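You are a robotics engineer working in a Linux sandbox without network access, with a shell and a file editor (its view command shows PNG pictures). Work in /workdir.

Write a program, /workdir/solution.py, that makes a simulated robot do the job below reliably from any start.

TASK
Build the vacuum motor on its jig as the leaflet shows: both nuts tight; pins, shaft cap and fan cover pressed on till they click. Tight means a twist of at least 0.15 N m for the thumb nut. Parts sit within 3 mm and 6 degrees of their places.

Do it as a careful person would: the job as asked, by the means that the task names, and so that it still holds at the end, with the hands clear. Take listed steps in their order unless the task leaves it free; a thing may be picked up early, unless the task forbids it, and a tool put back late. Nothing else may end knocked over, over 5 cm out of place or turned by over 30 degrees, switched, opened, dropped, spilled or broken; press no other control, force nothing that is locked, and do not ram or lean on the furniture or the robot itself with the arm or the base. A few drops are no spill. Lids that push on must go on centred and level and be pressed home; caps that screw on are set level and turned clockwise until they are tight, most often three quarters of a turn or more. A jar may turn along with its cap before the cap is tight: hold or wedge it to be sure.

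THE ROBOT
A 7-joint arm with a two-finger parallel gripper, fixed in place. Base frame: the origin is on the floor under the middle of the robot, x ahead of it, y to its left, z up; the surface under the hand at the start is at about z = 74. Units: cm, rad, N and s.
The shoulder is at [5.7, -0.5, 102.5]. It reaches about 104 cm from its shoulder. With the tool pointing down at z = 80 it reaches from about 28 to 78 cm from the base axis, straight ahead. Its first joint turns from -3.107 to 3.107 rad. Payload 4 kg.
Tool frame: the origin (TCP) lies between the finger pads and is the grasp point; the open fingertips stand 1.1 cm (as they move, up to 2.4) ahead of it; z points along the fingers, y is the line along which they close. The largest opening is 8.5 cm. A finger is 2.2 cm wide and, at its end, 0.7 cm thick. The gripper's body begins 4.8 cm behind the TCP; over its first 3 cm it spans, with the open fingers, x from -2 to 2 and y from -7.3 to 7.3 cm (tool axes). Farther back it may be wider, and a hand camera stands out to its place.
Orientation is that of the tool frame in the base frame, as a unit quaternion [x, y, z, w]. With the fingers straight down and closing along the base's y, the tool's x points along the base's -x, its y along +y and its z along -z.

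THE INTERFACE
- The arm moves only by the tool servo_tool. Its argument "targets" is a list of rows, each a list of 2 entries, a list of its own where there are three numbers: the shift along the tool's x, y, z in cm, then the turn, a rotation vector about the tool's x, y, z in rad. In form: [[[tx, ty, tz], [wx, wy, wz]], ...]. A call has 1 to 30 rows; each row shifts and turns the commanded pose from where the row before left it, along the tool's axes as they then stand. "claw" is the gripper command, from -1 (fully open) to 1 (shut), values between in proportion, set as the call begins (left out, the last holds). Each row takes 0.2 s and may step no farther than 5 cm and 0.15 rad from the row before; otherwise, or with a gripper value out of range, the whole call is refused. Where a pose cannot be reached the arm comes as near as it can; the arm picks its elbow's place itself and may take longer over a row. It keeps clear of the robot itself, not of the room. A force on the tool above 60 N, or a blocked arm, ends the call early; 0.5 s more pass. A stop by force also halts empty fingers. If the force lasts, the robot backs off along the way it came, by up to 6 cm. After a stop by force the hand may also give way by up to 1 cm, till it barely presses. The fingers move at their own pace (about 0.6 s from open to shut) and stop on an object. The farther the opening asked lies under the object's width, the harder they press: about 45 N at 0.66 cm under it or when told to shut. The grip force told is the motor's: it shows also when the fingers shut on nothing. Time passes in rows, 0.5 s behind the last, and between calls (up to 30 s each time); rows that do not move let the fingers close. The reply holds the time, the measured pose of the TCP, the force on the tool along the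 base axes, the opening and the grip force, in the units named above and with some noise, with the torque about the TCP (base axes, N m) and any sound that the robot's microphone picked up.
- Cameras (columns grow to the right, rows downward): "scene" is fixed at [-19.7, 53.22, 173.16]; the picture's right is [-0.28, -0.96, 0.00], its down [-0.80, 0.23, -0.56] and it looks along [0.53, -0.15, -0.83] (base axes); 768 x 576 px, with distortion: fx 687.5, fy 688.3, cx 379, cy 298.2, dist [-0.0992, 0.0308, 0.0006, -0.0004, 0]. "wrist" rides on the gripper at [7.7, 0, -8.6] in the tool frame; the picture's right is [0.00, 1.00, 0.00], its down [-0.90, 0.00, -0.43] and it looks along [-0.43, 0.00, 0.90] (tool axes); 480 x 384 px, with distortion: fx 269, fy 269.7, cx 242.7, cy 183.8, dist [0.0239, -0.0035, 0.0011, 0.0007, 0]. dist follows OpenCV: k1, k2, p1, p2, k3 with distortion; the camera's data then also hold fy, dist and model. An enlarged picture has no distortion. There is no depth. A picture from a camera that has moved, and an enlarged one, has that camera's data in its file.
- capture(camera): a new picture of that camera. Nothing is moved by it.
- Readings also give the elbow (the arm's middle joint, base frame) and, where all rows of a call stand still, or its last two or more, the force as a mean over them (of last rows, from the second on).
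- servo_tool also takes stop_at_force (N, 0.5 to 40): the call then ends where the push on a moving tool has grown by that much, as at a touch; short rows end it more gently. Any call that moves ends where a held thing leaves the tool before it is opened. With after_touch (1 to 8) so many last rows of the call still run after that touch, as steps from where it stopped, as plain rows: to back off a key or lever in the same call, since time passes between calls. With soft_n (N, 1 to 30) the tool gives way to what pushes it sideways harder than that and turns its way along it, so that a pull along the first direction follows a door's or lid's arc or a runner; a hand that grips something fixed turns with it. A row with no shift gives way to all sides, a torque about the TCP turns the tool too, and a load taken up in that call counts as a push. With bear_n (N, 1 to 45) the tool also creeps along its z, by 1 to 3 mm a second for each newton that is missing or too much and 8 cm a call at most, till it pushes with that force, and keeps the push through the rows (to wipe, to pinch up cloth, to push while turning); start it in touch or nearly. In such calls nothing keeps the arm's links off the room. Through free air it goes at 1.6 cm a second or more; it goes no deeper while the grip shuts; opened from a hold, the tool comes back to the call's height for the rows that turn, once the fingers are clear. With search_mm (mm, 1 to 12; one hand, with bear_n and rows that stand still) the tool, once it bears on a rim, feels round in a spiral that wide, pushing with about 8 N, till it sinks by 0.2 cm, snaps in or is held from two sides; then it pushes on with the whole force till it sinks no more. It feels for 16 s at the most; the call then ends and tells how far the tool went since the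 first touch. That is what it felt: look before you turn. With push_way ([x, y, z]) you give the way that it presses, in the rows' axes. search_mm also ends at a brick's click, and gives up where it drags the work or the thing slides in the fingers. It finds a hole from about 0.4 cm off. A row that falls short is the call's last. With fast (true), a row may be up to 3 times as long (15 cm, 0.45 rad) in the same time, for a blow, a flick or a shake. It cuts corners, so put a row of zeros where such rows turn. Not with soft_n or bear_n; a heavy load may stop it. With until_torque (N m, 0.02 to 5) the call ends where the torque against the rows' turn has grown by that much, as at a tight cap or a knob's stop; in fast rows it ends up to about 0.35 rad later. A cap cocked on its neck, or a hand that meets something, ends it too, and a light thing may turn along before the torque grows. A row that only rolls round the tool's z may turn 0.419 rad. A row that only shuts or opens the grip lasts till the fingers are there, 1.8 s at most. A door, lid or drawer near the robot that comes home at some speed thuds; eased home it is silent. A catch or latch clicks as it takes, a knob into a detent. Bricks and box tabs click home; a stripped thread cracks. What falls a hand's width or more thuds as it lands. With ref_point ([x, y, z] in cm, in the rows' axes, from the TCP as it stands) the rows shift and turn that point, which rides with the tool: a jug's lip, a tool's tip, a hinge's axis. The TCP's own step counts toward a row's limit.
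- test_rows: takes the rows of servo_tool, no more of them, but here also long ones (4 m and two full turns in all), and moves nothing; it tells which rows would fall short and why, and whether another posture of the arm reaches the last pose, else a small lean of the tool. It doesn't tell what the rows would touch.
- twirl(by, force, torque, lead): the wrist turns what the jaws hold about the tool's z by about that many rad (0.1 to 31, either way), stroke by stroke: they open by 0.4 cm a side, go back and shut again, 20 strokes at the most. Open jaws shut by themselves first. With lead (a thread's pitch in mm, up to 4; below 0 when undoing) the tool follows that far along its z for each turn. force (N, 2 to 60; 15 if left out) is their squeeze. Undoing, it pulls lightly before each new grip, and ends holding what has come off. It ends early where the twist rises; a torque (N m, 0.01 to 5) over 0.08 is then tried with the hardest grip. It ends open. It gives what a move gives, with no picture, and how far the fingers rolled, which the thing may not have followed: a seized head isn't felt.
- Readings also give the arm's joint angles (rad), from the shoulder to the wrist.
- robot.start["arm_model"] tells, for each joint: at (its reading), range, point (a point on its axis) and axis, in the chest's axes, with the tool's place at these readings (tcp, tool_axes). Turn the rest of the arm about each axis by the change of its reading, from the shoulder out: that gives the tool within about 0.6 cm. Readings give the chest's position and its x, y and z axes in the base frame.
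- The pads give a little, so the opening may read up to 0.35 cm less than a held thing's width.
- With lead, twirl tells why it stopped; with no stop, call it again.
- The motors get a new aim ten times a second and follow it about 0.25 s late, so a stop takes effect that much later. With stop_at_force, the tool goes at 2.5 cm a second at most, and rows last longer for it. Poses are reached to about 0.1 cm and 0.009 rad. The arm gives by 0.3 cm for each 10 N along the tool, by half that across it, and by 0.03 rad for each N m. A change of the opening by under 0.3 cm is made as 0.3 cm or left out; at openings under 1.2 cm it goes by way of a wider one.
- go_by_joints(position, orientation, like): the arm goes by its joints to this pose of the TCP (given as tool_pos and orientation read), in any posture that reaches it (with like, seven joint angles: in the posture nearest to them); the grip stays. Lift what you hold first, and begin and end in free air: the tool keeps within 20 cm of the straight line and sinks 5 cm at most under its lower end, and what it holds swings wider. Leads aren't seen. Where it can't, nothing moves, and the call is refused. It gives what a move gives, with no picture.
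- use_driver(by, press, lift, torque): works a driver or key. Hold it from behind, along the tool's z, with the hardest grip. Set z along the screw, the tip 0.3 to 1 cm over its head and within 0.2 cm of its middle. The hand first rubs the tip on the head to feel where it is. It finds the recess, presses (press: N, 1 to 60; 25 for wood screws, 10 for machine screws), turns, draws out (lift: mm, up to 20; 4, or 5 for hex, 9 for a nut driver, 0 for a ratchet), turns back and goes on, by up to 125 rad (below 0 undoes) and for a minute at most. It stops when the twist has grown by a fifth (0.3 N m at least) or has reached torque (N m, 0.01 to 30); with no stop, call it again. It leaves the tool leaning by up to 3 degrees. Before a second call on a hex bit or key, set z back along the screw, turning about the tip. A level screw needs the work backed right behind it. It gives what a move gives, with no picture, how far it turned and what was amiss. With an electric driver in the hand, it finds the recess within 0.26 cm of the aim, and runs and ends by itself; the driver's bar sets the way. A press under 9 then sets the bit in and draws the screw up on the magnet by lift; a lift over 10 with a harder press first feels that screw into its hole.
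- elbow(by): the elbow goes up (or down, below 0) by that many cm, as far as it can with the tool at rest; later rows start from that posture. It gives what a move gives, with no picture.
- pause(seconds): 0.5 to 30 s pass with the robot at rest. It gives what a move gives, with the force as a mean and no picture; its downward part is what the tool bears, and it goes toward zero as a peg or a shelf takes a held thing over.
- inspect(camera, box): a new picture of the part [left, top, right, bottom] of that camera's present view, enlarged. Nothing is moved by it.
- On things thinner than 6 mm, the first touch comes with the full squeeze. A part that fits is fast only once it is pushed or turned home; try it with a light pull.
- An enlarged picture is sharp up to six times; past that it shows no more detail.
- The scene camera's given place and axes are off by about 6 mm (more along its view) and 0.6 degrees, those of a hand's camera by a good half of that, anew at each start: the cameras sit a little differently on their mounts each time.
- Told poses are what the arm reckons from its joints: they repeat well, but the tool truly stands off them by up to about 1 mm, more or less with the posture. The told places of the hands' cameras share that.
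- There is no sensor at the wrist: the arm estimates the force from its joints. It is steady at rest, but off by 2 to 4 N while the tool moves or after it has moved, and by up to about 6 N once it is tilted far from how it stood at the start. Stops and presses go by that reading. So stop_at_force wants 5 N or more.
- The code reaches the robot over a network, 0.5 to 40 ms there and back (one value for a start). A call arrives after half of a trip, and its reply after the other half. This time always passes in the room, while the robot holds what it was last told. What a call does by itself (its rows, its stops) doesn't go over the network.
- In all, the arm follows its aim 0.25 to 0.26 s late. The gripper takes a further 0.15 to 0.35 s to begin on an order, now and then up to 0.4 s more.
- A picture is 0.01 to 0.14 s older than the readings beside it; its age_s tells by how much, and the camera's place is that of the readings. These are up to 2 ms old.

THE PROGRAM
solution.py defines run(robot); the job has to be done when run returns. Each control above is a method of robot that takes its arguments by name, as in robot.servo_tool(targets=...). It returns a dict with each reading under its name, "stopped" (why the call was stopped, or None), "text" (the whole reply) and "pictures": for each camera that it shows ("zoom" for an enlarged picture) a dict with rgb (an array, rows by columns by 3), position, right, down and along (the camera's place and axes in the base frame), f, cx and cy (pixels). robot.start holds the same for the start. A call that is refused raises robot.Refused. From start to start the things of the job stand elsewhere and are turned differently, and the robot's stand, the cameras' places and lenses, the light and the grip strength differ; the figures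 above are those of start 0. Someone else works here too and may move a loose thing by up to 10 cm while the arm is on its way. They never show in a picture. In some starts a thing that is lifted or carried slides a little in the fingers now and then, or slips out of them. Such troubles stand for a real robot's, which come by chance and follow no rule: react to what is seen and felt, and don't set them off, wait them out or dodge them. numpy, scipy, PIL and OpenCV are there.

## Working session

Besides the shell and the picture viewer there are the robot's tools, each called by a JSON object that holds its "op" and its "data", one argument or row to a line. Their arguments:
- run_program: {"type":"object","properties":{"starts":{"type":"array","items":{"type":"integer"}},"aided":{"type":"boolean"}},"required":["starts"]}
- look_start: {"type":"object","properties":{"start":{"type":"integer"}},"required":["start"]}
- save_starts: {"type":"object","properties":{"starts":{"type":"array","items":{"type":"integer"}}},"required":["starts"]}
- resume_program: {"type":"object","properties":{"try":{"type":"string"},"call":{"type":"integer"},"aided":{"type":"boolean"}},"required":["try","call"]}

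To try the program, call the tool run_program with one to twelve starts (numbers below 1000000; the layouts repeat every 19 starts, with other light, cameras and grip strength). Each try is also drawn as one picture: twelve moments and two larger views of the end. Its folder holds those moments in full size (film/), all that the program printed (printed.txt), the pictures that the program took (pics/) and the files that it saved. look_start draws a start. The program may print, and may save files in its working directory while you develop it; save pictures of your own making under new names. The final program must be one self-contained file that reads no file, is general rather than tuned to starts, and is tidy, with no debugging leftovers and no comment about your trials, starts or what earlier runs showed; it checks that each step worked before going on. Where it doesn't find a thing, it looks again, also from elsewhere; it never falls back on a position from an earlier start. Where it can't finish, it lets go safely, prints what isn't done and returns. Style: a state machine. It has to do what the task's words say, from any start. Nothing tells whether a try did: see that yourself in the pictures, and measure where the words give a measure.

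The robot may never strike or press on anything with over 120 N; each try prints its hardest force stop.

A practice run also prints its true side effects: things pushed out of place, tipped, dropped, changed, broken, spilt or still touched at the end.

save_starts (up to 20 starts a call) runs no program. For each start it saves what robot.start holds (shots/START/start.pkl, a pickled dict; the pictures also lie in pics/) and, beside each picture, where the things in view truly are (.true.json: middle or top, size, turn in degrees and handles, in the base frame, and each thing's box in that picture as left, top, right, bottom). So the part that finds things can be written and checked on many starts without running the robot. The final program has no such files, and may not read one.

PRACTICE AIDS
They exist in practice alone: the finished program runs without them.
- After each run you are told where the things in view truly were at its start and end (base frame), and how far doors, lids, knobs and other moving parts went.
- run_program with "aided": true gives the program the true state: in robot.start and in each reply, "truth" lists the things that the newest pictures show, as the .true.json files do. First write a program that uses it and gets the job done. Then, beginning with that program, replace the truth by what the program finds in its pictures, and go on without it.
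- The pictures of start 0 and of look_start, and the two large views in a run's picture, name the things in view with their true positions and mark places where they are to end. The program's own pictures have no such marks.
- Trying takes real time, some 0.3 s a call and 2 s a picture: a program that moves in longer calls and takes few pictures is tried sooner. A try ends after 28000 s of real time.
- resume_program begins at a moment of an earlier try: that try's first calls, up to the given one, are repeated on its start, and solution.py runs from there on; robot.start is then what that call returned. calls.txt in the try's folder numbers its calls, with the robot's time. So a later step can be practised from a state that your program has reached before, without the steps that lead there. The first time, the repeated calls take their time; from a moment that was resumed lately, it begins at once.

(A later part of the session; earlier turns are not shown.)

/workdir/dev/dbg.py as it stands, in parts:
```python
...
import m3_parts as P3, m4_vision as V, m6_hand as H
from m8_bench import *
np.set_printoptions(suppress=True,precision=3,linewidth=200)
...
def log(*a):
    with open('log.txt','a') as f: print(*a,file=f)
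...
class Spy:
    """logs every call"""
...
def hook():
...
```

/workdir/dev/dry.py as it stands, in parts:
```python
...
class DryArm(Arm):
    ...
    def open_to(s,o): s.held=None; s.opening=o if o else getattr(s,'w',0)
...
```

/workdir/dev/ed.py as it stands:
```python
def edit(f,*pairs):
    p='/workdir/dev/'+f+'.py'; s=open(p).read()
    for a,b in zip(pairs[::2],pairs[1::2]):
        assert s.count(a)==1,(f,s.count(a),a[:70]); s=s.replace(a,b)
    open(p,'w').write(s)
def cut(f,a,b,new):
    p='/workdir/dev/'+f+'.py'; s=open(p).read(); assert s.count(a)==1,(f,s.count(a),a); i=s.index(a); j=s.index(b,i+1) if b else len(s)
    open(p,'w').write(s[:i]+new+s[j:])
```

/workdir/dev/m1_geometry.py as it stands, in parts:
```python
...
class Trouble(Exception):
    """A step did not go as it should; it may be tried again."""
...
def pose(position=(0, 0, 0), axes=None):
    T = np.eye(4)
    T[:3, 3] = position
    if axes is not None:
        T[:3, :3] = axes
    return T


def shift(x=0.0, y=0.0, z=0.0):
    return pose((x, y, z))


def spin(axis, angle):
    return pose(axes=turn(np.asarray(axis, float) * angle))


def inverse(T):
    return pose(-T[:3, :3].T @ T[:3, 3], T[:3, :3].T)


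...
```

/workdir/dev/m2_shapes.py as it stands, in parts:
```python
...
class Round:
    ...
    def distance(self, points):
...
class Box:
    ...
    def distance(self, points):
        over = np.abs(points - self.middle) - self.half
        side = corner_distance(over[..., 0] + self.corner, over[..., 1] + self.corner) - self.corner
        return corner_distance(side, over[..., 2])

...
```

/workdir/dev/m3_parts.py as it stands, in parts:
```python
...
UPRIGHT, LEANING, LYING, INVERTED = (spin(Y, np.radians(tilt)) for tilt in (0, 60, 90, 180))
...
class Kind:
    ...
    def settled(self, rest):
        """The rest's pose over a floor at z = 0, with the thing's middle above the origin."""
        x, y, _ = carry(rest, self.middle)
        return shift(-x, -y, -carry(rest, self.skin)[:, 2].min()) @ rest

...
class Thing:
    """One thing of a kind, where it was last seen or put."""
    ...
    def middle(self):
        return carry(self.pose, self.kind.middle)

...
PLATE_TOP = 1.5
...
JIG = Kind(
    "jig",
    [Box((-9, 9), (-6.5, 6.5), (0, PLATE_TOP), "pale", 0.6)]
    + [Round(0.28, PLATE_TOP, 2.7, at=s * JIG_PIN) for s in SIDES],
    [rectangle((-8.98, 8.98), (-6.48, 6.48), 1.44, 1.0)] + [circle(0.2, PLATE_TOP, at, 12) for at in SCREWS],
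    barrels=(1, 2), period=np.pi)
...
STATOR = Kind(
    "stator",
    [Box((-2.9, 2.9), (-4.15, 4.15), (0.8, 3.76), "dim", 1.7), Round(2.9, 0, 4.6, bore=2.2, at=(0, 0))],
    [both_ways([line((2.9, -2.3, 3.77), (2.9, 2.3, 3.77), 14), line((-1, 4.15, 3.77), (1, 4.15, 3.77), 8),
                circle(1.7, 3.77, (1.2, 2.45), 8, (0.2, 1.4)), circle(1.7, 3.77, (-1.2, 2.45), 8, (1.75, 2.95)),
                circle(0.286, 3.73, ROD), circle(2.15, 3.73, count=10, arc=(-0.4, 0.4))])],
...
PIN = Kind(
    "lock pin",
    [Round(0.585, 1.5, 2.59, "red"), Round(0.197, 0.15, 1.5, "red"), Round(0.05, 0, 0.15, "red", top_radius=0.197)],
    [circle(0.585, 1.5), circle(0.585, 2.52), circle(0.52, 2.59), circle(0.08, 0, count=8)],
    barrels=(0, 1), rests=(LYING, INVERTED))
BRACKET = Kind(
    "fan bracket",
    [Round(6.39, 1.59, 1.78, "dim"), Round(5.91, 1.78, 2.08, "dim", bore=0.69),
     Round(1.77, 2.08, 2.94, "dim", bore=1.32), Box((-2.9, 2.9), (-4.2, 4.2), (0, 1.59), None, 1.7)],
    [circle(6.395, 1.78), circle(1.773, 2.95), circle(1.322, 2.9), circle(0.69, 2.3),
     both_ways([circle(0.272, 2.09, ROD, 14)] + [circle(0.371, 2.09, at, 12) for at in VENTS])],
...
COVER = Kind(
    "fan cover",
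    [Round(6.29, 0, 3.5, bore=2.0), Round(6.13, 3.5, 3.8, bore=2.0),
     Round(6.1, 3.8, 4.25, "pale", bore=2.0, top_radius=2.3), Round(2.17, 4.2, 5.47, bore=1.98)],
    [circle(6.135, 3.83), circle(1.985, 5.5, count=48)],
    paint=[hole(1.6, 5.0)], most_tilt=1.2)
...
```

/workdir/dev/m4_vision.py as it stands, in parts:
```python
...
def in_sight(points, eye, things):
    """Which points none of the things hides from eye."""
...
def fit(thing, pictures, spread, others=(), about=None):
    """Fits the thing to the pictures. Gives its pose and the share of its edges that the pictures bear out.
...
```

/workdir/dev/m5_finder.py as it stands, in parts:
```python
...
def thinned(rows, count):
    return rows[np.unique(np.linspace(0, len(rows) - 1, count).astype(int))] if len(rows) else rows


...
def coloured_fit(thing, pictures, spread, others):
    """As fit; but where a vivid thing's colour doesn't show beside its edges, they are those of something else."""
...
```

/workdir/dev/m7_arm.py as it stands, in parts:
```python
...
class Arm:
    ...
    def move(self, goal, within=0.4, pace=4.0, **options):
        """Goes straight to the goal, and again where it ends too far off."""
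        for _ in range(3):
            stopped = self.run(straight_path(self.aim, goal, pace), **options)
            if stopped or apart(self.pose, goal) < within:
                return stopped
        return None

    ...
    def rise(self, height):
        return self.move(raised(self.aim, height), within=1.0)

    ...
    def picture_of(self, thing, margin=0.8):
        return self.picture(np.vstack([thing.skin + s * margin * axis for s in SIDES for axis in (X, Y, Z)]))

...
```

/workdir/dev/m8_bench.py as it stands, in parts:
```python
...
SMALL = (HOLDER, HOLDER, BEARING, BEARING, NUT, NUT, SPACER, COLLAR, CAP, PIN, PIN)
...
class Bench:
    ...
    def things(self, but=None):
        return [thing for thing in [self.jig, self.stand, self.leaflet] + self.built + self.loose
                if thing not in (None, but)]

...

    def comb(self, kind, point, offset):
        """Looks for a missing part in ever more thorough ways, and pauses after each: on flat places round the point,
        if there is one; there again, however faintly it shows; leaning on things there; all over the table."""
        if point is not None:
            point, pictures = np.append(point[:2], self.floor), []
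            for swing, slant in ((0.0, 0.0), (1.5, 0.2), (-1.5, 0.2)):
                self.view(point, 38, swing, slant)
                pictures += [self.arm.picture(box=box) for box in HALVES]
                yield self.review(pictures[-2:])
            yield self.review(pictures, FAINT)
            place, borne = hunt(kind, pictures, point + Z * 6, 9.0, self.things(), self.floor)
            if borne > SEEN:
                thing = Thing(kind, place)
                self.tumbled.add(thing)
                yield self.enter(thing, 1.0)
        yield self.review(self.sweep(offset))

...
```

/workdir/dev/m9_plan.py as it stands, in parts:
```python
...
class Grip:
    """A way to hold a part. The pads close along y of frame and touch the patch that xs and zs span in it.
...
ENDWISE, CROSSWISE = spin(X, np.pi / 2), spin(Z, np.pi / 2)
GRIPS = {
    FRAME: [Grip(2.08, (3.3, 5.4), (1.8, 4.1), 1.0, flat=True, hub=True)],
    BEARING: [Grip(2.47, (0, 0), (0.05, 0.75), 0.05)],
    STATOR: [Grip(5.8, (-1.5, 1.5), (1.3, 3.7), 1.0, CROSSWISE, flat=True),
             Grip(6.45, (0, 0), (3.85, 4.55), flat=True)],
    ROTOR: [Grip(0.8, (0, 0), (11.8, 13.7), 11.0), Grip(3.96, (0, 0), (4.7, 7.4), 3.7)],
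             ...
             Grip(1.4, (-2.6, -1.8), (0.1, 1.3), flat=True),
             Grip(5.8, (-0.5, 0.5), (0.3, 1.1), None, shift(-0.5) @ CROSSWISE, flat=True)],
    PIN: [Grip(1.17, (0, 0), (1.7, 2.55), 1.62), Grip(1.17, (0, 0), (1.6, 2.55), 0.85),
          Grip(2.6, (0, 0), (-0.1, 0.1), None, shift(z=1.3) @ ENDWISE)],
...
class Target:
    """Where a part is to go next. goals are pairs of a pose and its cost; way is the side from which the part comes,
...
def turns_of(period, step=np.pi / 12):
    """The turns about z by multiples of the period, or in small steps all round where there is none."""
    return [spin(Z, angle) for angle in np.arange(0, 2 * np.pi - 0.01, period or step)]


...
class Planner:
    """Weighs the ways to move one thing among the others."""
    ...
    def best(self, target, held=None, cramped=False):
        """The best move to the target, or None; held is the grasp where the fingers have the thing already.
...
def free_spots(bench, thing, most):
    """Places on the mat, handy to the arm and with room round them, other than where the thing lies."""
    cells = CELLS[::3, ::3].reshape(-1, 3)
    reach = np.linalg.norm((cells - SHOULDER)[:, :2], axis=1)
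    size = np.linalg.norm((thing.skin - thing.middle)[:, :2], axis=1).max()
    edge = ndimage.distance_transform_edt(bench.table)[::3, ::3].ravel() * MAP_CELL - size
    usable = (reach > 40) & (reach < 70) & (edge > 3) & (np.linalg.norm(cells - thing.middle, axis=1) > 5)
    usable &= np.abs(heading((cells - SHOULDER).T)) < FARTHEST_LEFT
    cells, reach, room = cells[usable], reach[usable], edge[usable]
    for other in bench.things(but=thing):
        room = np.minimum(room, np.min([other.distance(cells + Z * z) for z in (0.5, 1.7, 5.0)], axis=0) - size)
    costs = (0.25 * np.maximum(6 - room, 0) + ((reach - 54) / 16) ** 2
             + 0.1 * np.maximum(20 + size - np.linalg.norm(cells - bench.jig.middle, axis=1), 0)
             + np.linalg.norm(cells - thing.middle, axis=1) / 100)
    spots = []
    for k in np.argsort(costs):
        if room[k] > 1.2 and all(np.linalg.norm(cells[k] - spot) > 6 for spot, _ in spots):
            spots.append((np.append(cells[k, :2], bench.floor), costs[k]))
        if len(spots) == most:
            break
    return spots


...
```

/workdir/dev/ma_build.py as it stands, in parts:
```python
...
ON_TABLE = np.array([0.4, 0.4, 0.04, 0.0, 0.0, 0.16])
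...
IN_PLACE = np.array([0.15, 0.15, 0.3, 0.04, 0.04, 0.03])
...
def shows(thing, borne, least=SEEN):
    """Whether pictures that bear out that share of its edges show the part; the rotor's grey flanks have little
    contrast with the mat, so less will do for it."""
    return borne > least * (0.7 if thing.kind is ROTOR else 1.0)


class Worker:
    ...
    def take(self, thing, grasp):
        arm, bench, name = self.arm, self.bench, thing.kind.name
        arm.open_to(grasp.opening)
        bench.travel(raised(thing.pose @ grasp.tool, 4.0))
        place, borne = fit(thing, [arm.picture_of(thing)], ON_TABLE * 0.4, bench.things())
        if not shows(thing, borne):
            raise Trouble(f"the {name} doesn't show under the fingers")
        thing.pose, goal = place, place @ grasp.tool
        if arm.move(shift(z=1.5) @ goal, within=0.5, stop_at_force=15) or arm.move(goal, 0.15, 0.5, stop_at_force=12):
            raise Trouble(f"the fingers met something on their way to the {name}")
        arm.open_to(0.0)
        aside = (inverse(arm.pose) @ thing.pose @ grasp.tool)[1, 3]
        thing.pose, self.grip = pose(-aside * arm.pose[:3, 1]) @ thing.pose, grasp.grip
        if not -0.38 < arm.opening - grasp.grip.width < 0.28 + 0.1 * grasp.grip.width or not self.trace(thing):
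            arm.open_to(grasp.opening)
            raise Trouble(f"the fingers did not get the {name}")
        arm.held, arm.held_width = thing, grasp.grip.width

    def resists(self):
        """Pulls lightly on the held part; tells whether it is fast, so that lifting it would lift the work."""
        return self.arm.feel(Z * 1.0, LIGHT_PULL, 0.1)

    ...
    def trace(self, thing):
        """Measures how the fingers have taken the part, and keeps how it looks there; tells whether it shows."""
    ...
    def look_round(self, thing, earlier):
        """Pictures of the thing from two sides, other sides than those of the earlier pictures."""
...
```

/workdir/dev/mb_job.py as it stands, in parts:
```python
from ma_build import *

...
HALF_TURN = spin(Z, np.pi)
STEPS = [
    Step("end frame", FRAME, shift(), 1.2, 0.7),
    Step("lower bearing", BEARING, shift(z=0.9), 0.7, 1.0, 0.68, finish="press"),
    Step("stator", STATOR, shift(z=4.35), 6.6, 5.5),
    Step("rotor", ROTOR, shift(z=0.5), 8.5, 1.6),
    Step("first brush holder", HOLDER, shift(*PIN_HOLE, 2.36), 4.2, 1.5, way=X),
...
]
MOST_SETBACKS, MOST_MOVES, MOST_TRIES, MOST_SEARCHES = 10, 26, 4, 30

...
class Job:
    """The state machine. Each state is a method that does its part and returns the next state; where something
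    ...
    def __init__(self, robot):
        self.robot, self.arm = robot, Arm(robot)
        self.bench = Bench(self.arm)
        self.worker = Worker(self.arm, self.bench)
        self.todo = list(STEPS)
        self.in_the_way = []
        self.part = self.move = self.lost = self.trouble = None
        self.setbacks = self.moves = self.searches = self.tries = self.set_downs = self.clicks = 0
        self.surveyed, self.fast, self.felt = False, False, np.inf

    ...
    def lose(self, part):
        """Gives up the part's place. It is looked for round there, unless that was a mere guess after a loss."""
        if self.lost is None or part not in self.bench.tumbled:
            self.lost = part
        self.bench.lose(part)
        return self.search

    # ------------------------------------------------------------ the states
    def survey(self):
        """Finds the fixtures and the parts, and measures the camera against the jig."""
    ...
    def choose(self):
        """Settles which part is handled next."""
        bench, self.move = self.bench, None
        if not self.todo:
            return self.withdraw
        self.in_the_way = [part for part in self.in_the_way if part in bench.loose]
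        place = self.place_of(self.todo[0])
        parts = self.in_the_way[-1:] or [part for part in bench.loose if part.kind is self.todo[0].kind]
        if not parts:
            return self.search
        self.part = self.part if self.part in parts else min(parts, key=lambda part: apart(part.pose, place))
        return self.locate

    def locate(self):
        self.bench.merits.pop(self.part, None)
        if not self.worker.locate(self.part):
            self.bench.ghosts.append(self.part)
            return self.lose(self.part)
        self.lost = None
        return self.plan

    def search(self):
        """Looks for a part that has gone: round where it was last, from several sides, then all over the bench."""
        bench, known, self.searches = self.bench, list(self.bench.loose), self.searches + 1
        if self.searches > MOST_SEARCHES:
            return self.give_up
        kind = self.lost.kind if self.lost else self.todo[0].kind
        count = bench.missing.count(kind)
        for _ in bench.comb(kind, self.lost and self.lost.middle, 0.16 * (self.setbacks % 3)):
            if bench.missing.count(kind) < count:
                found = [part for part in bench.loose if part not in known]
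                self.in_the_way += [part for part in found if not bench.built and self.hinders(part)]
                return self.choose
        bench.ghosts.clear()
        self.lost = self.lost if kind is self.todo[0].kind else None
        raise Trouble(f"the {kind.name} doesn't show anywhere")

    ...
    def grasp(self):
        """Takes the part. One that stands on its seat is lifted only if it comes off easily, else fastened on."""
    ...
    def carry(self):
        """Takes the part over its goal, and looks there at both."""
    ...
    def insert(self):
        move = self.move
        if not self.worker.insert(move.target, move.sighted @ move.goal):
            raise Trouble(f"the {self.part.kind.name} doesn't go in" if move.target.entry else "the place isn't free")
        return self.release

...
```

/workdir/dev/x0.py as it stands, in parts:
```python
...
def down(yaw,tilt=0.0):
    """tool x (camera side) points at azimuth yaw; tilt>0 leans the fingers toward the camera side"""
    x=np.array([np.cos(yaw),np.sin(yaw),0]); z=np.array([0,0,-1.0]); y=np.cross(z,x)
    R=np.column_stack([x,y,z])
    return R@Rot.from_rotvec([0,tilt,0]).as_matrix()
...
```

```bash
cd /workdir/dev; cat > _e.py <<'EOF'
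from ed import *
edit('ma_build',
'''        place, borne = fit(thing, [arm.picture_of(thing)], ON_TABLE * 0.4, bench.things())
        if not shows(thing, borne):
            raise Trouble(f"the {name} doesn't show under the fingers")
        thing.pose, goal = place, place @ grasp.tool
        if arm.move(''',
'''        place, borne = fit(thing, [arm.picture_of(thing)], ON_TABLE * 0.4, bench.things())
        if shows(thing, borne):
            thing.pose = place
        elif not self.hidden(thing):
            raise Trouble(f"the {name} doesn't show under the fingers")
        goal = thing.pose @ grasp.tool
        if arm.move(''',
'''        if not -0.38 < arm.opening - grasp.grip.width < 0.28 + 0.1 * grasp.grip.width or not self.trace(thing):
            arm.open_to(grasp.opening)
            raise Trouble(f"the fingers did not get the {name}")
        arm.held, arm.held_width = thing, grasp.grip.width

''',
'''        if -0.38 < arm.opening - grasp.grip.width < 0.28 + 0.1 * grasp.grip.width:
            arm.held, arm.held_width = thing, grasp.grip.width
            if self.trace(thing) or (self.hidden(thing) and self.draw_out(thing)):
                return
        arm.open_to(grasp.opening)
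        raise Trouble(f"the fingers did not get the {name}")

    def hidden(self, thing):
        """Whether other things hide much of the part from the hand's camera."""
        eye = (self.arm.pose @ self.arm.mount)[:3, 3]
        return in_sight(thinned(thing.skin, 40), eye, self.bench.things(but=thing)).mean() < 0.6

    def draw_out(self, thing):
        """Lifts what the fingers hold out of hiding; tells whether it is the part, and else takes it back down."""
        arm, start = self.arm, self.arm.aim
        if self.resists():
            return False
        for _ in range(4):
            arm.rise(3.0)
            if not self.hidden(thing) and self.trace(thing):
                return True
        arm.move(start, within=0.5, pace=1.0, stop_at_force=8)
        return False

''')
edit('m9_plan',
'''             Grip(5.8, (-0.5, 0.5), (0.3, 1.1), None, shift(-0.5) @ CROSSWISE, flat=True)],
''',
'''             Grip(5.8, (-0.5, 0.5), (0.3, 1.1), None, shift(-0.5) @ CROSSWISE, flat=True),
             *[Grip(1.4, (x - 0.4, x + 0.4), (-0.6, 0.6), None, shift(z=0.7) @ ENDWISE, flat=True)
               for x in (-2.2, -0.6, 1.6)]],
''',
'''    for other in bench.things(but=thing):
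        room = np''','''    for other in bench.things(but=thing) + bench.ghosts:
        room = np''')
edit('m8_bench',
'''    def comb(self, kind, point, offset):
        """Looks for a missing part in ever more thorough ways, and pauses after each: on flat places round the point,
        if there is one; there again, however faintly it shows; leaning on things there; all over the table."""
        if point is not None:
''','''    def comb(self, kind, points, offset):
        """Looks for a missing part in ever more thorough ways, and pauses after each: on flat places round each of
        the points; there again, however faintly it shows; leaning on things there; all over the table."""
        for point in points:
''')
edit('mb_job',
'''        self.in_the_way = []
        self.part = self.move = self.lost = self.trouble = None
''','''        self.in_the_way, self.moved_aside, self.leads = [], [], {}
        self.part = self.move = self.sought = self.trouble = None
''',
'''        if self.lost is None or part not in self.bench.tumbled:
            self.lost = part
        self.bench.lose(part)
        return self.search
''','''        if part.kind not in self.leads or part not in self.bench.tumbled:
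            self.leads[part.kind] = [part.middle]
        self.sought = part.kind
        self.bench.lose(part)
        return self.search

    def uncover(self, kind):
        """A small part that doesn't show may lie under or in a large one: has the likeliest of those moved aside, and
        keeps its place free to be searched."""
        bench, leads = self.bench, self.leads.get(kind, [])
        clues = np.array(leads + [ghost.middle for ghost in bench.ghosts if ghost.kind is kind])
        covers = [part for part in bench.loose if part.kind in HOLLOW and part not in self.moved_aside]
        bench.ghosts.clear()
        if kind in SMALL and leads and covers:
            cover = min(covers, key=lambda part: part.distance(clues).min())
            self.in_the_way.append(cover)
            self.moved_aside.append(cover)
            bench.ghosts.append(Thing(cover.kind, cover.pose))
            leads.insert(0, cover.middle)
''',
'''        if not parts:
            return self.search
''','''        if not parts:
            self.sought = self.todo[0].kind
            return self.search
''',
'''        self.bench.merits.pop(self.part, None)
        if not self.worker.locate(self.part):
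            self.bench.ghosts.append(self.part)
            return self.lose(self.part)
        self.lost = None
        return self.plan
''','''        bench, part, guessed = self.bench, self.part, self.part in self.bench.tumbled
        bench.merits.pop(part, None)
        if not self.worker.locate(part):
            bench.ghosts.append(part)
            return self.lose(part)
        if guessed and part.kind not in bench.missing:
            self.leads.pop(part.kind, None)
        return self.plan
''',
'''        kind = self.lost.kind if self.lost else self.todo[0].kind
        count = bench.missing.count(kind)
        for _ in bench.comb(kind, self.lost and self.lost.middle, 0.16 * (self.setbacks % 3)):
''','''        kind, count = self.sought, bench.missing.count(self.sought)
        for _ in bench.comb(kind, self.leads.get(kind, []), 0.16 * (self.setbacks % 3)):
''',
'''        bench.ghosts.clear()
        self.lost = self.lost if kind is self.todo[0].kind else None
        raise Trouble''','''        self.uncover(kind)
        raise Trouble''',
'''MOST_SETBACKS, MOST_MOVES''','''HOLLOW = (BRACKET, STATOR, COVER)
MOST_SETBACKS, MOST_MOVES''')
EOF
./py _e.py; grep -n "self.lost" m*.py; cat ../runs/060_start149/printed.txt | head -30; cat ../runs/060_start152/printed.txt | head -30
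```

```text
end frame: done
lower bearing: the bearing left the fingers
lower bearing: done
stator: done
rotor: done
first brush holder: done
second brush holder: done
first lock pin: done
second lock pin: the lock pin left the fingers
second lock pin: the fingers did not get the lock pin
second lock pin: the fingers did not get the lock pin
second lock pin: the fingers did not get the lock pin
second lock pin: the fingers did not get the lock pin
second lock pin: the fingers did not get the lock pin
second lock pin: the fingers did not get the lock pin
second lock pin: the fingers did not get the lock pin
second lock pin: the fingers did not get the lock pin
second lock pin: the fingers did not get the lock pin
Not done: second lock pin, fan bracket, upper bearing, first thumb nut, second thumb nut, spacer, impeller, collar, shaft cap, fan cover, inlet seal
end frame: done
lower bearing: done
stator: done
rotor: the rotor left the fingers
rotor: done
first brush holder: done
second brush holder: done
first lock pin: the lock pin left the fingers
first lock pin: the lock pin doesn't show anywhere
first lock pin: done
second lock pin: the lock pin doesn't show anywhere
second lock pin: the lock pin doesn't show anywhere
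second lock pin: the lock pin doesn't show anywhere
second lock pin: the lock pin doesn't show anywhere
second lock pin: the lock pin doesn't show anywhere
second lock pin: the lock pin doesn't show anywhere
second lock pin: the lock pin doesn't show anywhere
second lock pin: the lock pin doesn't show anywhere
second lock pin: the lock pin doesn't show anywhere
second lock pin: the lock pin doesn't show anywhere
Not done: second lock pin, fan bracket, upper bearing, first thumb nut, second thumb nut, spacer, impeller, collar, shaft cap, fan cover, inlet seal
```

View /workdir/runs/060_start149/film.png

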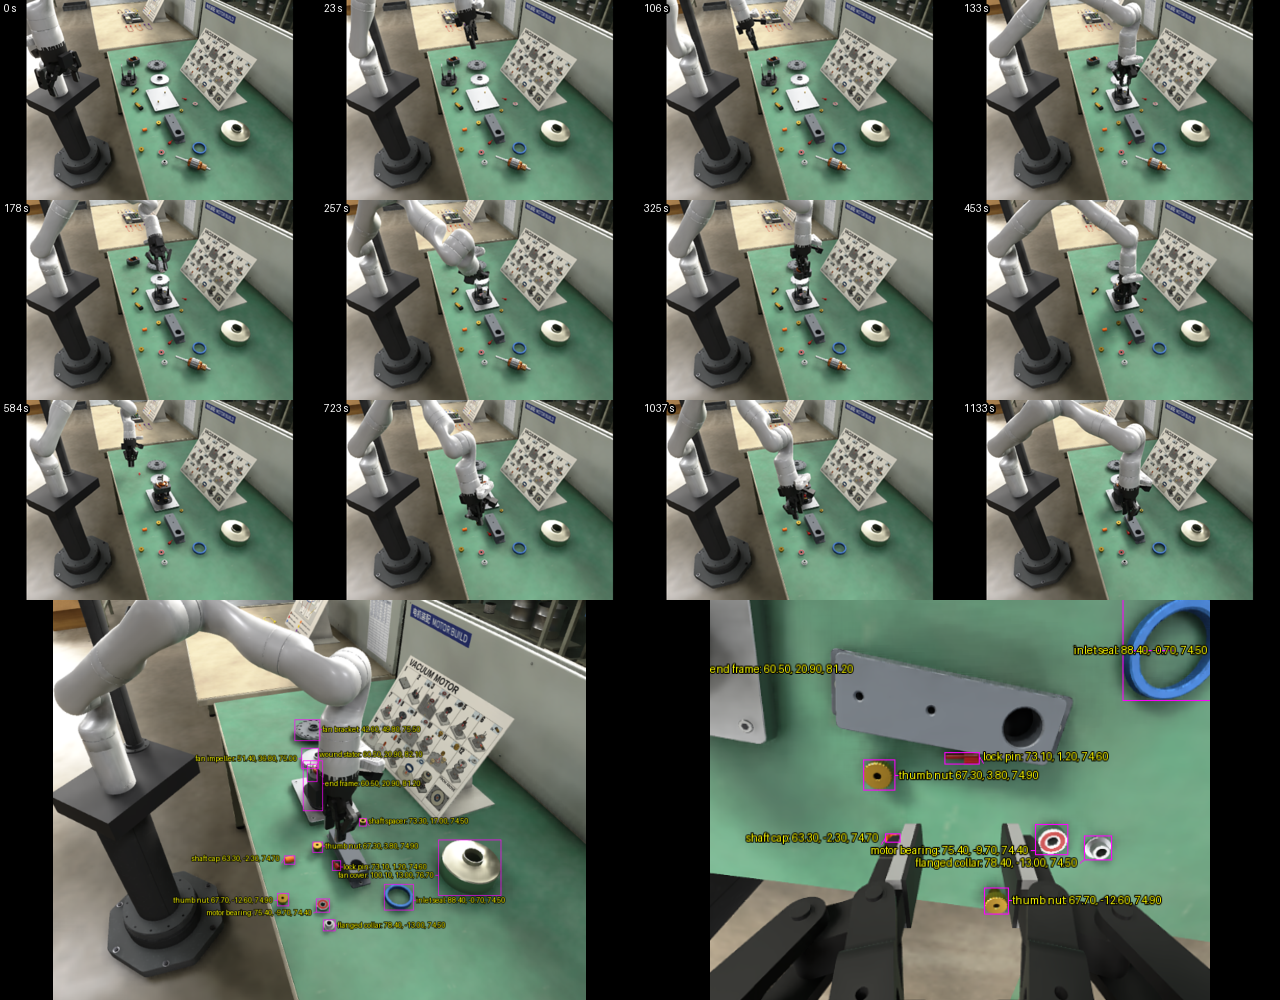

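```bash
cd /workdir/dev; cat > mid.py <<'EOF'
"""takes up a built-file try midway: the work is declared, the rest is surveyed afresh"""
from dbg import *
import dbg
CASES={741:(7,(60.5,20.9),-45,None),589:(6,(46.3,35.0),135,(33,57,85))}
def go(robot,until=8):
    built,at,yaw,lead=CASES[min(CASES,key=lambda t:abs(t-robot.start['time']))]
    hook(); SPY[0]=Spy(robot); job=JOB[0]=Job(SPY[0]); b=job.bench
    b.jig=Thing(JIG,shift(*at,74)@spin(Z,np.radians(yaw)))
    b.built=[Thing(s.kind,np.eye(4)) for s in STEPS[:built]]; del job.todo[:built]
    for s in STEPS[:built]: b.missing.remove(s.kind)
    def mark(flip=np.eye(4)):
        for t,s in zip(b.built,STEPS): t.pose=b.jig.pose@shift(z=PLATE_TOP)@flip@s.place
    mark(); cal=b.calibrate
    def calibrate(e): cal(e); mark()
    b.calibrate=calibrate
    job.survey(); job.in_the_way=[]; del b.calibrate
    if built==7:
        sc=[]
        for flip in (np.eye(4),HALF_TURN):
            mark(flip); p=b.built[6]; sc.append(coloured_fit(p,job.worker.look_round(p,[]),IN_PLACE,b.things(but=p))[1])
        log('FLIP',sc); mark((np.eye(4),HALF_TURN)[int(np.argmax(sc))])
    log('LOOSE',[(t.kind.name,t.middle.round(1).tolist()) for t in b.loose])
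    acc=Job.accept
    def accept(j):
        r=acc(j); return None if len(j.bench.built)>=until else r
    Job.accept=accept
    state=job.choose
    if lead:
        for t in [t for t in b.loose if t.kind is PIN and np.linalg.norm(t.middle[:2]-lead[:2])<15]: b.lose(t)
        job.leads[PIN]=[np.array(lead,float)]; job.sought=PIN; job.setbacks=1; state=job.search
    try: job.run(state)
    except Exception: log('CRASH',traceback.format_exc()); raise
EOF
cat > /workdir/solution.py <<'EOF'
import sys; sys.path.insert(0,'/workdir/dev')
import mid
def run(robot): mid.go(robot)
EOF
./py -c "import mid; print('ok')"
```

```text
ok
```

{"op": "resume_program", "data": {
  "try": "060_start149",
  "call": 391
}}

```text
start 149: the program crashed; ended at 739 s after 0 calls; force stops 0; side effects: none; picture: runs/061_start149/film.png
truly, at the start (base frame, cm): end frame middle [35.2, 27.8, 79.8], turned 118.0 degrees; wound stator middle [26.5, 46.1, 76.3], turned -27.0 degrees; wound rotor middle [88.5, -9.5, 76.0], turned 92.0 degrees; fan bracket middle [42.6, 49.8, 75.5], turned -131.0 degrees; shaft spacer middle [73.3, 17.0, 74.5], turned 99.0 degrees; fan impeller middle [51.4, 36.8, 75.0], turned 45.0 degrees; flanged collar middle [78.4, -13.0, 74.5], turned -48.0 degrees; inlet seal middle [88.4, -0.7, 74.5], turned 67.0 degrees; motor bearing middle [75.4, -9.7, 74.4], turned -104.0 degrees; brush holder middle [52.6, 10.1, 74.7], turned -23.0 degrees; motor bearing middle [77.8, 25.2, 74.4], turned -97.0 degrees; brush holder middle [44.2, 19.9, 74.7], turned 93.0 degrees; shaft cap middle [63.3, -2.3, 74.7], turned 45.0 degrees; fan cover middle [100.1, 13.0, 76.7], turned 179.0 degrees; lock pin middle [76.5, -3.2, 74.6], turned 79.0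 degrees; lock pin middle [71.1, 26.4, 74.6], turned 178.0 degrees
truly, at the end (base frame, cm): end frame middle [60.5, 20.9, 81.2], turned -45.0 degrees; wound stator middle [60.5, 20.9, 82.1], turned -45.0 degrees; wound rotor middle [60.6, 20.9, 83.0], turned -70.0 degrees; fan bracket middle [42.6, 49.8, 75.5], turned -131.0 degrees; shaft spacer middle [73.3, 17.0, 74.5], turned 99.0 degrees; fan impeller middle [51.4, 36.8, 75.0], turned 45.0 degrees; flanged collar middle [78.4, -13.0, 74.5], turned -48.0 degrees; inlet seal middle [88.4, -0.7, 74.5], turned 67.0 degrees; motor bearing middle [75.4, -9.7, 74.4], turned -104.0 degrees; brush holder middle [63.4, 17.9, 78.5], turned -45.0 degrees; shaft cap middle [63.3, -2.3, 74.7], turned 45.0 degrees; fan cover middle [100.1, 13.0, 76.7], turned 179.0 degrees; lock pin middle [70.7, -3.8, 74.6], turned 78.0 degrees; lock pin middle [63.8, 17.5, 79.9], turned 62.0 degrees; thumb nut middle [67.3, 3.8, 74.9], turned -4.0 degrees; thumb nut middle [67.7, -12.6, 74.9], turned 156.0 degrees
Traceback (most recent call last):
  File "solution.py", line 3, in run
    def run(robot): mid.go(robot)
                    ~~~~~~^^^^^^^
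  File "/workdir/dev/mid.py", line 7, in go
    hook(); SPY[0]=Spy(robot); job=JOB[0]=Job(SPY[0]); b=job.bench
                                          ~~~^^^^^^^^
  File "/workdir/dev/mb_job.py", line 51, in __init__
    self.robot, self.arm = robot, Arm(robot)
                                  ~~~^^^^^^^
  File "/workdir/dev/m7_arm.py", line 18, in __init__
    self.lens = robot.start["pictures"]["wrist"]
                ~~~~~~~~~~~~~~~~~~~~~~~^^^^^^^^^
KeyError: 'wrist'
```

{"op": "resume_program", "data": {
  "try": "060_start152",
  "call": 324
}}

```text
start 152: the program crashed; ended at 589 s after 0 calls; force stops 0; side effects: none; picture: runs/062_start152/film.png
truly, at the start (base frame, cm): end frame middle [25.2, 42.9, 79.8], turned -14.0 degrees; wound stator middle [13.8, 56.0, 76.3], turned -139.0 degrees; wound rotor middle [55.9, 0.4, 76.0], turned -8.0 degrees; fan bracket middle [23.1, 70.0, 75.5], turned -80.0 degrees; shaft spacer middle [35.6, 48.5, 74.5], turned -54.0 degrees; fan impeller middle [40.8, 56.9, 75.0], turned -44.0 degrees; flanged collar middle [48.6, 22.7, 74.5], turned -15.0 degrees; inlet seal middle [54.6, 43.1, 74.5], turned 122.0 degrees; motor bearing middle [35.4, 21.6, 74.4], turned 52.0 degrees; brush holder middle [29.1, 31.4, 74.7], turned 56.0 degrees; motor bearing middle [67.5, -3.2, 74.4], turned 170.0 degrees; brush holder middle [48.9, 46.7, 74.7], turned -140.0 degrees; shaft cap middle [62.3, 38.0, 74.7], turned 169.0 degrees; fan cover middle [80.7, 10.7, 76.7], turned -14.0 degrees; lock pin middle [67.4, 5.3, 74.6], turned -107.0 degrees; lock pin middle [54.7, 48.3, 74.6], turned 79.0 degrees
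truly, at the end (base frame, cm): end frame middle [46.3, 35.0, 81.2], turned -45.0 degrees; wound stator middle [46.3, 35.0, 82.1], turned 135.0 degrees; wound rotor middle [46.3, 35.0, 82.9], turned 59.0 degrees; fan bracket middle [23.1, 70.0, 75.5], turned -80.0 degrees; shaft spacer middle [35.6, 48.5, 74.5], turned -54.0 degrees; fan impeller middle [40.8, 56.9, 75.0], turned -44.0 degrees; flanged collar middle [48.6, 22.7, 74.5], turned -15.0 degrees; inlet seal middle [54.6, 43.1, 74.5], turned 122.0 degrees; brush holder middle [49.2, 32.0, 78.5], turned -45.0 degrees; motor bearing middle [67.5, -3.2, 74.4], turned 170.0 degrees; brush holder middle [43.4, 38.0, 78.5], turned 135.0 degrees; shaft cap middle [62.3, 38.0, 74.7], turned 169.0 degrees; fan cover middle [80.7, 10.7, 76.7], turned -14.0 degrees; lock pin middle [67.4, 5.3, 74.6], turned -107.0 degrees; lock pin middle [24.5, 64.1, 74.6], turned -118.0 degrees; thumb nut middle [50.4, 11.0, 74.9], turned -92.0 degrees
Traceback (most recent call last):
  File "solution.py", line 3, in run
    def run(robot): mid.go(robot)
                    ~~~~~~^^^^^^^
  File "/workdir/dev/mid.py", line 7, in go
    hook(); SPY[0]=Spy(robot); job=JOB[0]=Job(SPY[0]); b=job.bench
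                                          ~~~^^^^^^^^
  File "/workdir/dev/mb_job.py", line 51, in __init__
    self.robot, self.arm = robot, Arm(robot)
                                  ~~~^^^^^^^
  File "/workdir/dev/m7_arm.py", line 18, in __init__
    self.lens = robot.start["pictures"]["wrist"]
                ~~~~~~~~~~~~~~~~~~~~~~~^^^^^^^^^
KeyError: 'wrist'
```

```bash
cd /workdir/dev; cat > _e.py <<'EOF'
from ed import *
edit('mid',"    hook(); SPY[0]=Spy(robot); job",
"""    first=robot.pause(seconds=0.5); first['pictures']={c:robot.capture(camera=c)['pictures'][c] for c in ('wrist','scene')}
    hook(); SPY[0]=Spy(robot); SPY[0].start=first; job""",
"def go(robot,until=8):\n    built,at,yaw,lead=CASES[min(CASES,key=lambda t:abs(t-robot.start['time']))]\n",
"def go(robot,until=8):\n",
"    hook(); SPY[0]=Spy(robot); SPY","    built,at,yaw,lead=CASES[min(CASES,key=lambda t:abs(t-first['time']))]\n    hook(); SPY[0]=Spy(robot); SPY")
EOF
./py _e.py; cat mid.py | head -12; cat ../solution.py; ls ../runs | tail -3; grep -n "self.lost" m[0-9ab]_*.py
```

```text
"""takes up a built-file try midway: the work is declared, the rest is surveyed afresh"""
from dbg import *
import dbg
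CASES={741:(7,(60.5,20.9),-45,None),589:(6,(46.3,35.0),135,(33,57,85))}
def go(robot,until=8):
    first=robot.pause(seconds=0.5); first['pictures']={c:robot.capture(camera=c)['pictures'][c] for c in ('wrist','scene')}
    built,at,yaw,lead=CASES[min(CASES,key=lambda t:abs(t-first['time']))]
    hook(); SPY[0]=Spy(robot); SPY[0].start=first; job=JOB[0]=Job(SPY[0]); b=job.bench
    b.jig=Thing(JIG,shift(*at,74)@spin(Z,np.radians(yaw)))
    b.built=[Thing(s.kind,np.eye(4)) for s in STEPS[:built]]; del job.todo[:built]
    for s in STEPS[:built]: b.missing.remove(s.kind)
    def mark(flip=np.eye(4)):
import sys; sys.path.insert(0,'/workdir/dev')
import mid
def run(robot): mid.go(robot)
060_start154
061_start149
062_start152
```

View /workdir/runs/061_start149/film.png

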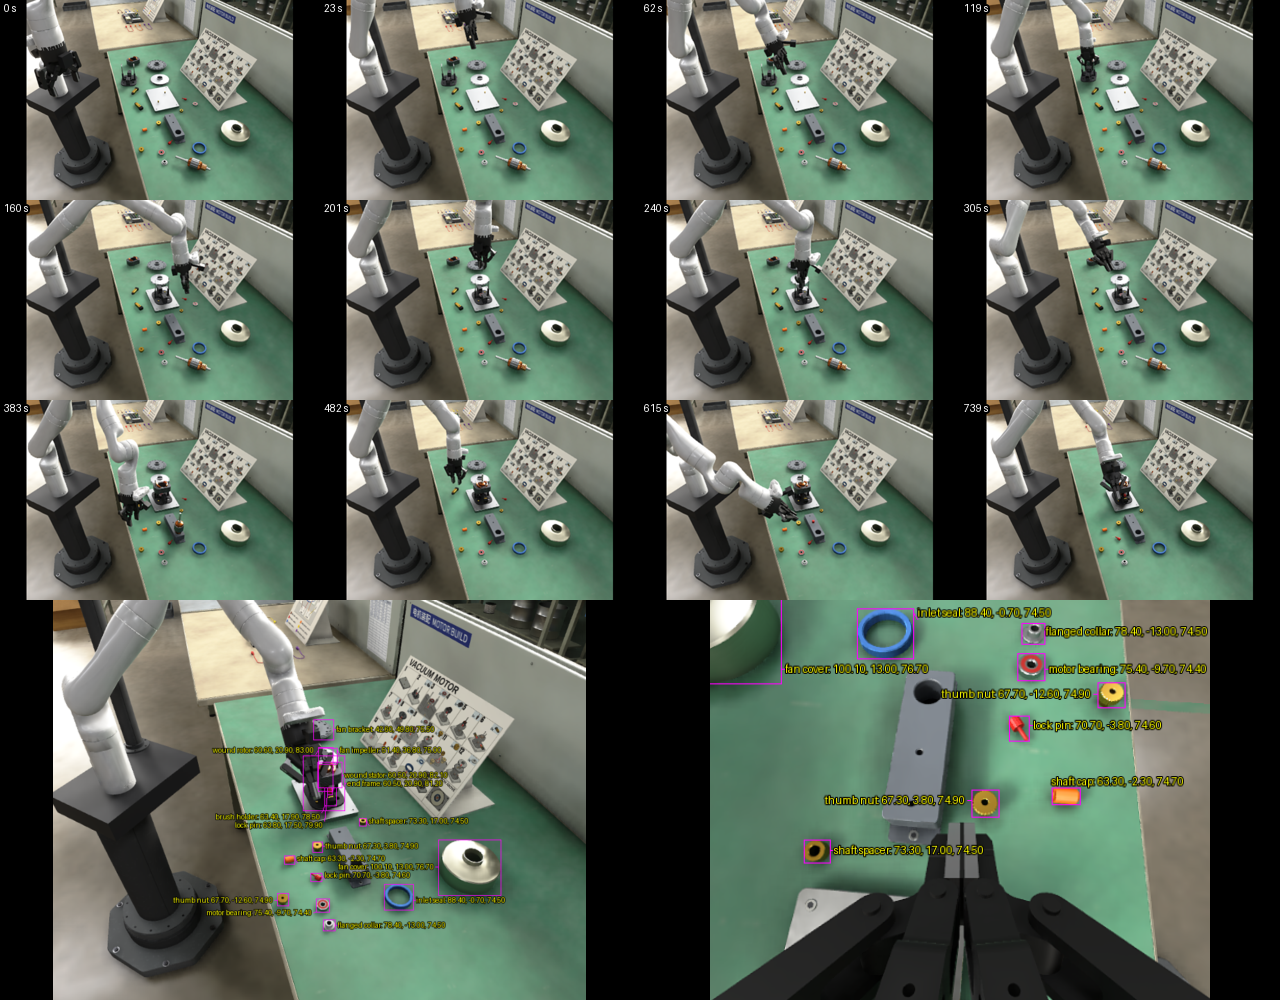

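```bash
cd /workdir/dev; cat > _e.py <<'EOF'
from ed import *
edit('mid',"    if lead:\n",
"""    if built==7:
        job.part=part=[t for t in b.loose if t.kind is PIN][0]; job.worker.locate(part); S=b.stand.pose
        x,y,_=carry(inverse(S),np.array([73.1,1.2,74])); log('BESIDE',x,y)
        for more in (0,.1,.2,.35,.5):
            rests=[S@shift(x,np.sign(y)*(max(abs(y),2.85)+more),0)@PIN.settled(LYING)@r for r in (UPRIGHT,)]
            goals=[(rests[0]@r,0.) for r in turns_of(0.0)]
            up=part.pose[2,:3]; goal=max((g for g,_ in goals),key=lambda g:g[2,:3]@up)
            T=Target([(goal,0.)],GRIPS[PIN],goal[2,:3]); P=Planner(b,part,b.things(but=part)); m=P.best(T) or P.best(T,cramped=True)
            if m: break
        log('PUT',more,m and m.cost); job.move=m; state=job.grasp
    if lead:
""")
EOF
./py _e.py; ./py -c "import mid; print('ok')"
```

```text
ok
```

{"op": "resume_program", "data": {
  "try": "060_start149",
  "call": 391
}}

```text
start 149: the program ran to its end; ended at 1054 s after 176 calls; force stops 0; side effects: none; picture: runs/063_start149/film.png
truly, at the start (base frame, cm): end frame middle [35.2, 27.8, 79.8], turned 118.0 degrees; wound stator middle [26.5, 46.1, 76.3], turned -27.0 degrees; wound rotor middle [88.5, -9.5, 76.0], turned 92.0 degrees; fan bracket middle [42.6, 49.8, 75.5], turned -131.0 degrees; shaft spacer middle [73.3, 17.0, 74.5], turned 99.0 degrees; fan impeller middle [51.4, 36.8, 75.0], turned 45.0 degrees; flanged collar middle [78.4, -13.0, 74.5], turned -48.0 degrees; inlet seal middle [88.4, -0.7, 74.5], turned 67.0 degrees; motor bearing middle [75.4, -9.7, 74.4], turned -104.0 degrees; brush holder middle [52.6, 10.1, 74.7], turned -23.0 degrees; motor bearing middle [77.8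, 25.2, 74.4], turned -97.0 degrees; brush holder middle [44.2, 19.9, 74.7], turned 93.0 degrees; shaft cap middle [63.3, -2.3, 74.7], turned 45.0 degrees; fan cover middle [100.1, 13.0, 76.7], turned 179.0 degrees; lock pin middle [76.5, -3.2, 74.6], turned 79.0 degrees; lock pin middle [71.1, 26.4, 74.6], turned 178.0 degrees
truly, at the end (base frame, cm): end frame middle [60.5, 20.9, 81.2], turned -45.0 degrees; wound stator middle [60.5, 20.9, 82.1], turned -45.0 degrees; wound rotor middle [60.5, 20.9, 83.0], turned -70.0 degrees; fan bracket middle [42.6, 49.8, 75.5], turned -131.0 degrees; shaft spacer middle [73.3, 17.0, 74.5], turned 99.0 degrees; fan impeller middle [51.4, 36.8, 75.0], turned 45.0 degrees; flanged collar middle [78.4, -13.0, 74.5], turned -48.0 degrees; inlet seal middle [88.4, -0.7, 74.5], turned 67.0 degrees; motor bearing middle [75.4, -9.7, 74.4], turned -104.0 degrees; brush holder middle [63.4, 17.9, 78.5], turned -45.0 degrees; motor bearing middle [60.5, 20.9, 76.8], turned -103.0 degrees; brush holder middle [57.5, 23.8, 78.5], turned 135.0 degrees; shaft cap middle [63.3, -2.3, 74.7], turned 45.0 degrees; fan cover middle [100.1, 13.0, 76.7], turned 179.0 degrees; lock pin middle [57.2, 24.2, 79.4], turned 28.0 degrees; lock pin middle [63.8, 17.5, 79.9], turned 61.0 degrees
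```

{"op": "resume_program", "data": {
  "try": "060_start152",
  "call": 324
}}

```text
start 152: the program ran to its end; ended at 1179 s after 315 calls; force stops 1, the hardest at 60 N; side effects: none; picture: runs/064_start152/film.png
truly, at the start (base frame, cm): end frame middle [25.2, 42.9, 79.8], turned -14.0 degrees; wound stator middle [13.8, 56.0, 76.3], turned -139.0 degrees; wound rotor middle [55.9, 0.4, 76.0], turned -8.0 degrees; fan bracket middle [23.1, 70.0, 75.5], turned -80.0 degrees; shaft spacer middle [35.6, 48.5, 74.5], turned -54.0 degrees; fan impeller middle [40.8, 56.9, 75.0], turned -44.0 degrees; flanged collar middle [48.6, 22.7, 74.5], turned -15.0 degrees; inlet seal middle [54.6, 43.1, 74.5], turned 122.0 degrees; motor bearing middle [35.4, 21.6, 74.4], turned 52.0 degrees; brush holder middle [29.1, 31.4, 74.7], turned 56.0 degrees; motor bearing middle [67.5, -3.2, 74.4], turned 170.0 degrees; brush holder middle [48.9, 46.7, 74.7], turned -140.0 degrees; shaft cap middle [62.3, 38.0, 74.7], turned 169.0 degrees; fan cover middle [80.7, 10.7, 76.7], turned -14.0 degrees; lock pin middle [67.4, 5.3, 74.6], turned -107.0 degrees; lock pin middle [54.7, 48.3, 74.6], turned 79.0 degrees
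truly, at the end (base frame, cm): end frame middle [46.3, 35.0, 81.2], turned -45.0 degrees; wound stator middle [46.3, 35.0, 82.1], turned 135.0 degrees; wound rotor middle [46.3, 35.0, 82.9], turned 59.0 degrees; fan bracket middle [22.4, 51.0, 75.5], turned -50.0 degrees; shaft spacer middle [35.6, 48.5, 74.5], turned -54.0 degrees; fan impeller middle [40.8, 56.9, 75.0], turned -44.0 degrees; flanged collar middle [48.6, 22.7, 74.5], turned -15.0 degrees; inlet seal middle [54.6, 43.1, 74.5], turned 122.0 degrees; motor bearing middle [46.3, 35.0, 76.8], turned 49.0 degrees; brush holder middle [49.2, 32.0, 78.5], turned -45.0 degrees; motor bearing middle [67.5, -3.2, 74.4], turned 170.0 degrees; brush holder middle [43.4, 38.0, 78.5], turned 135.0 degrees; shaft cap middle [62.3, 38.0, 74.7], turned 169.0 degrees; fan cover middle [80.7, 10.7, 76.7], turned -14.0 degrees; lock pin middle [43.0, 38.4, 79.4], turned 15.0 degrees; lock pin middle [49.6, 31.7, 79.4], turned -165.0 degrees
```

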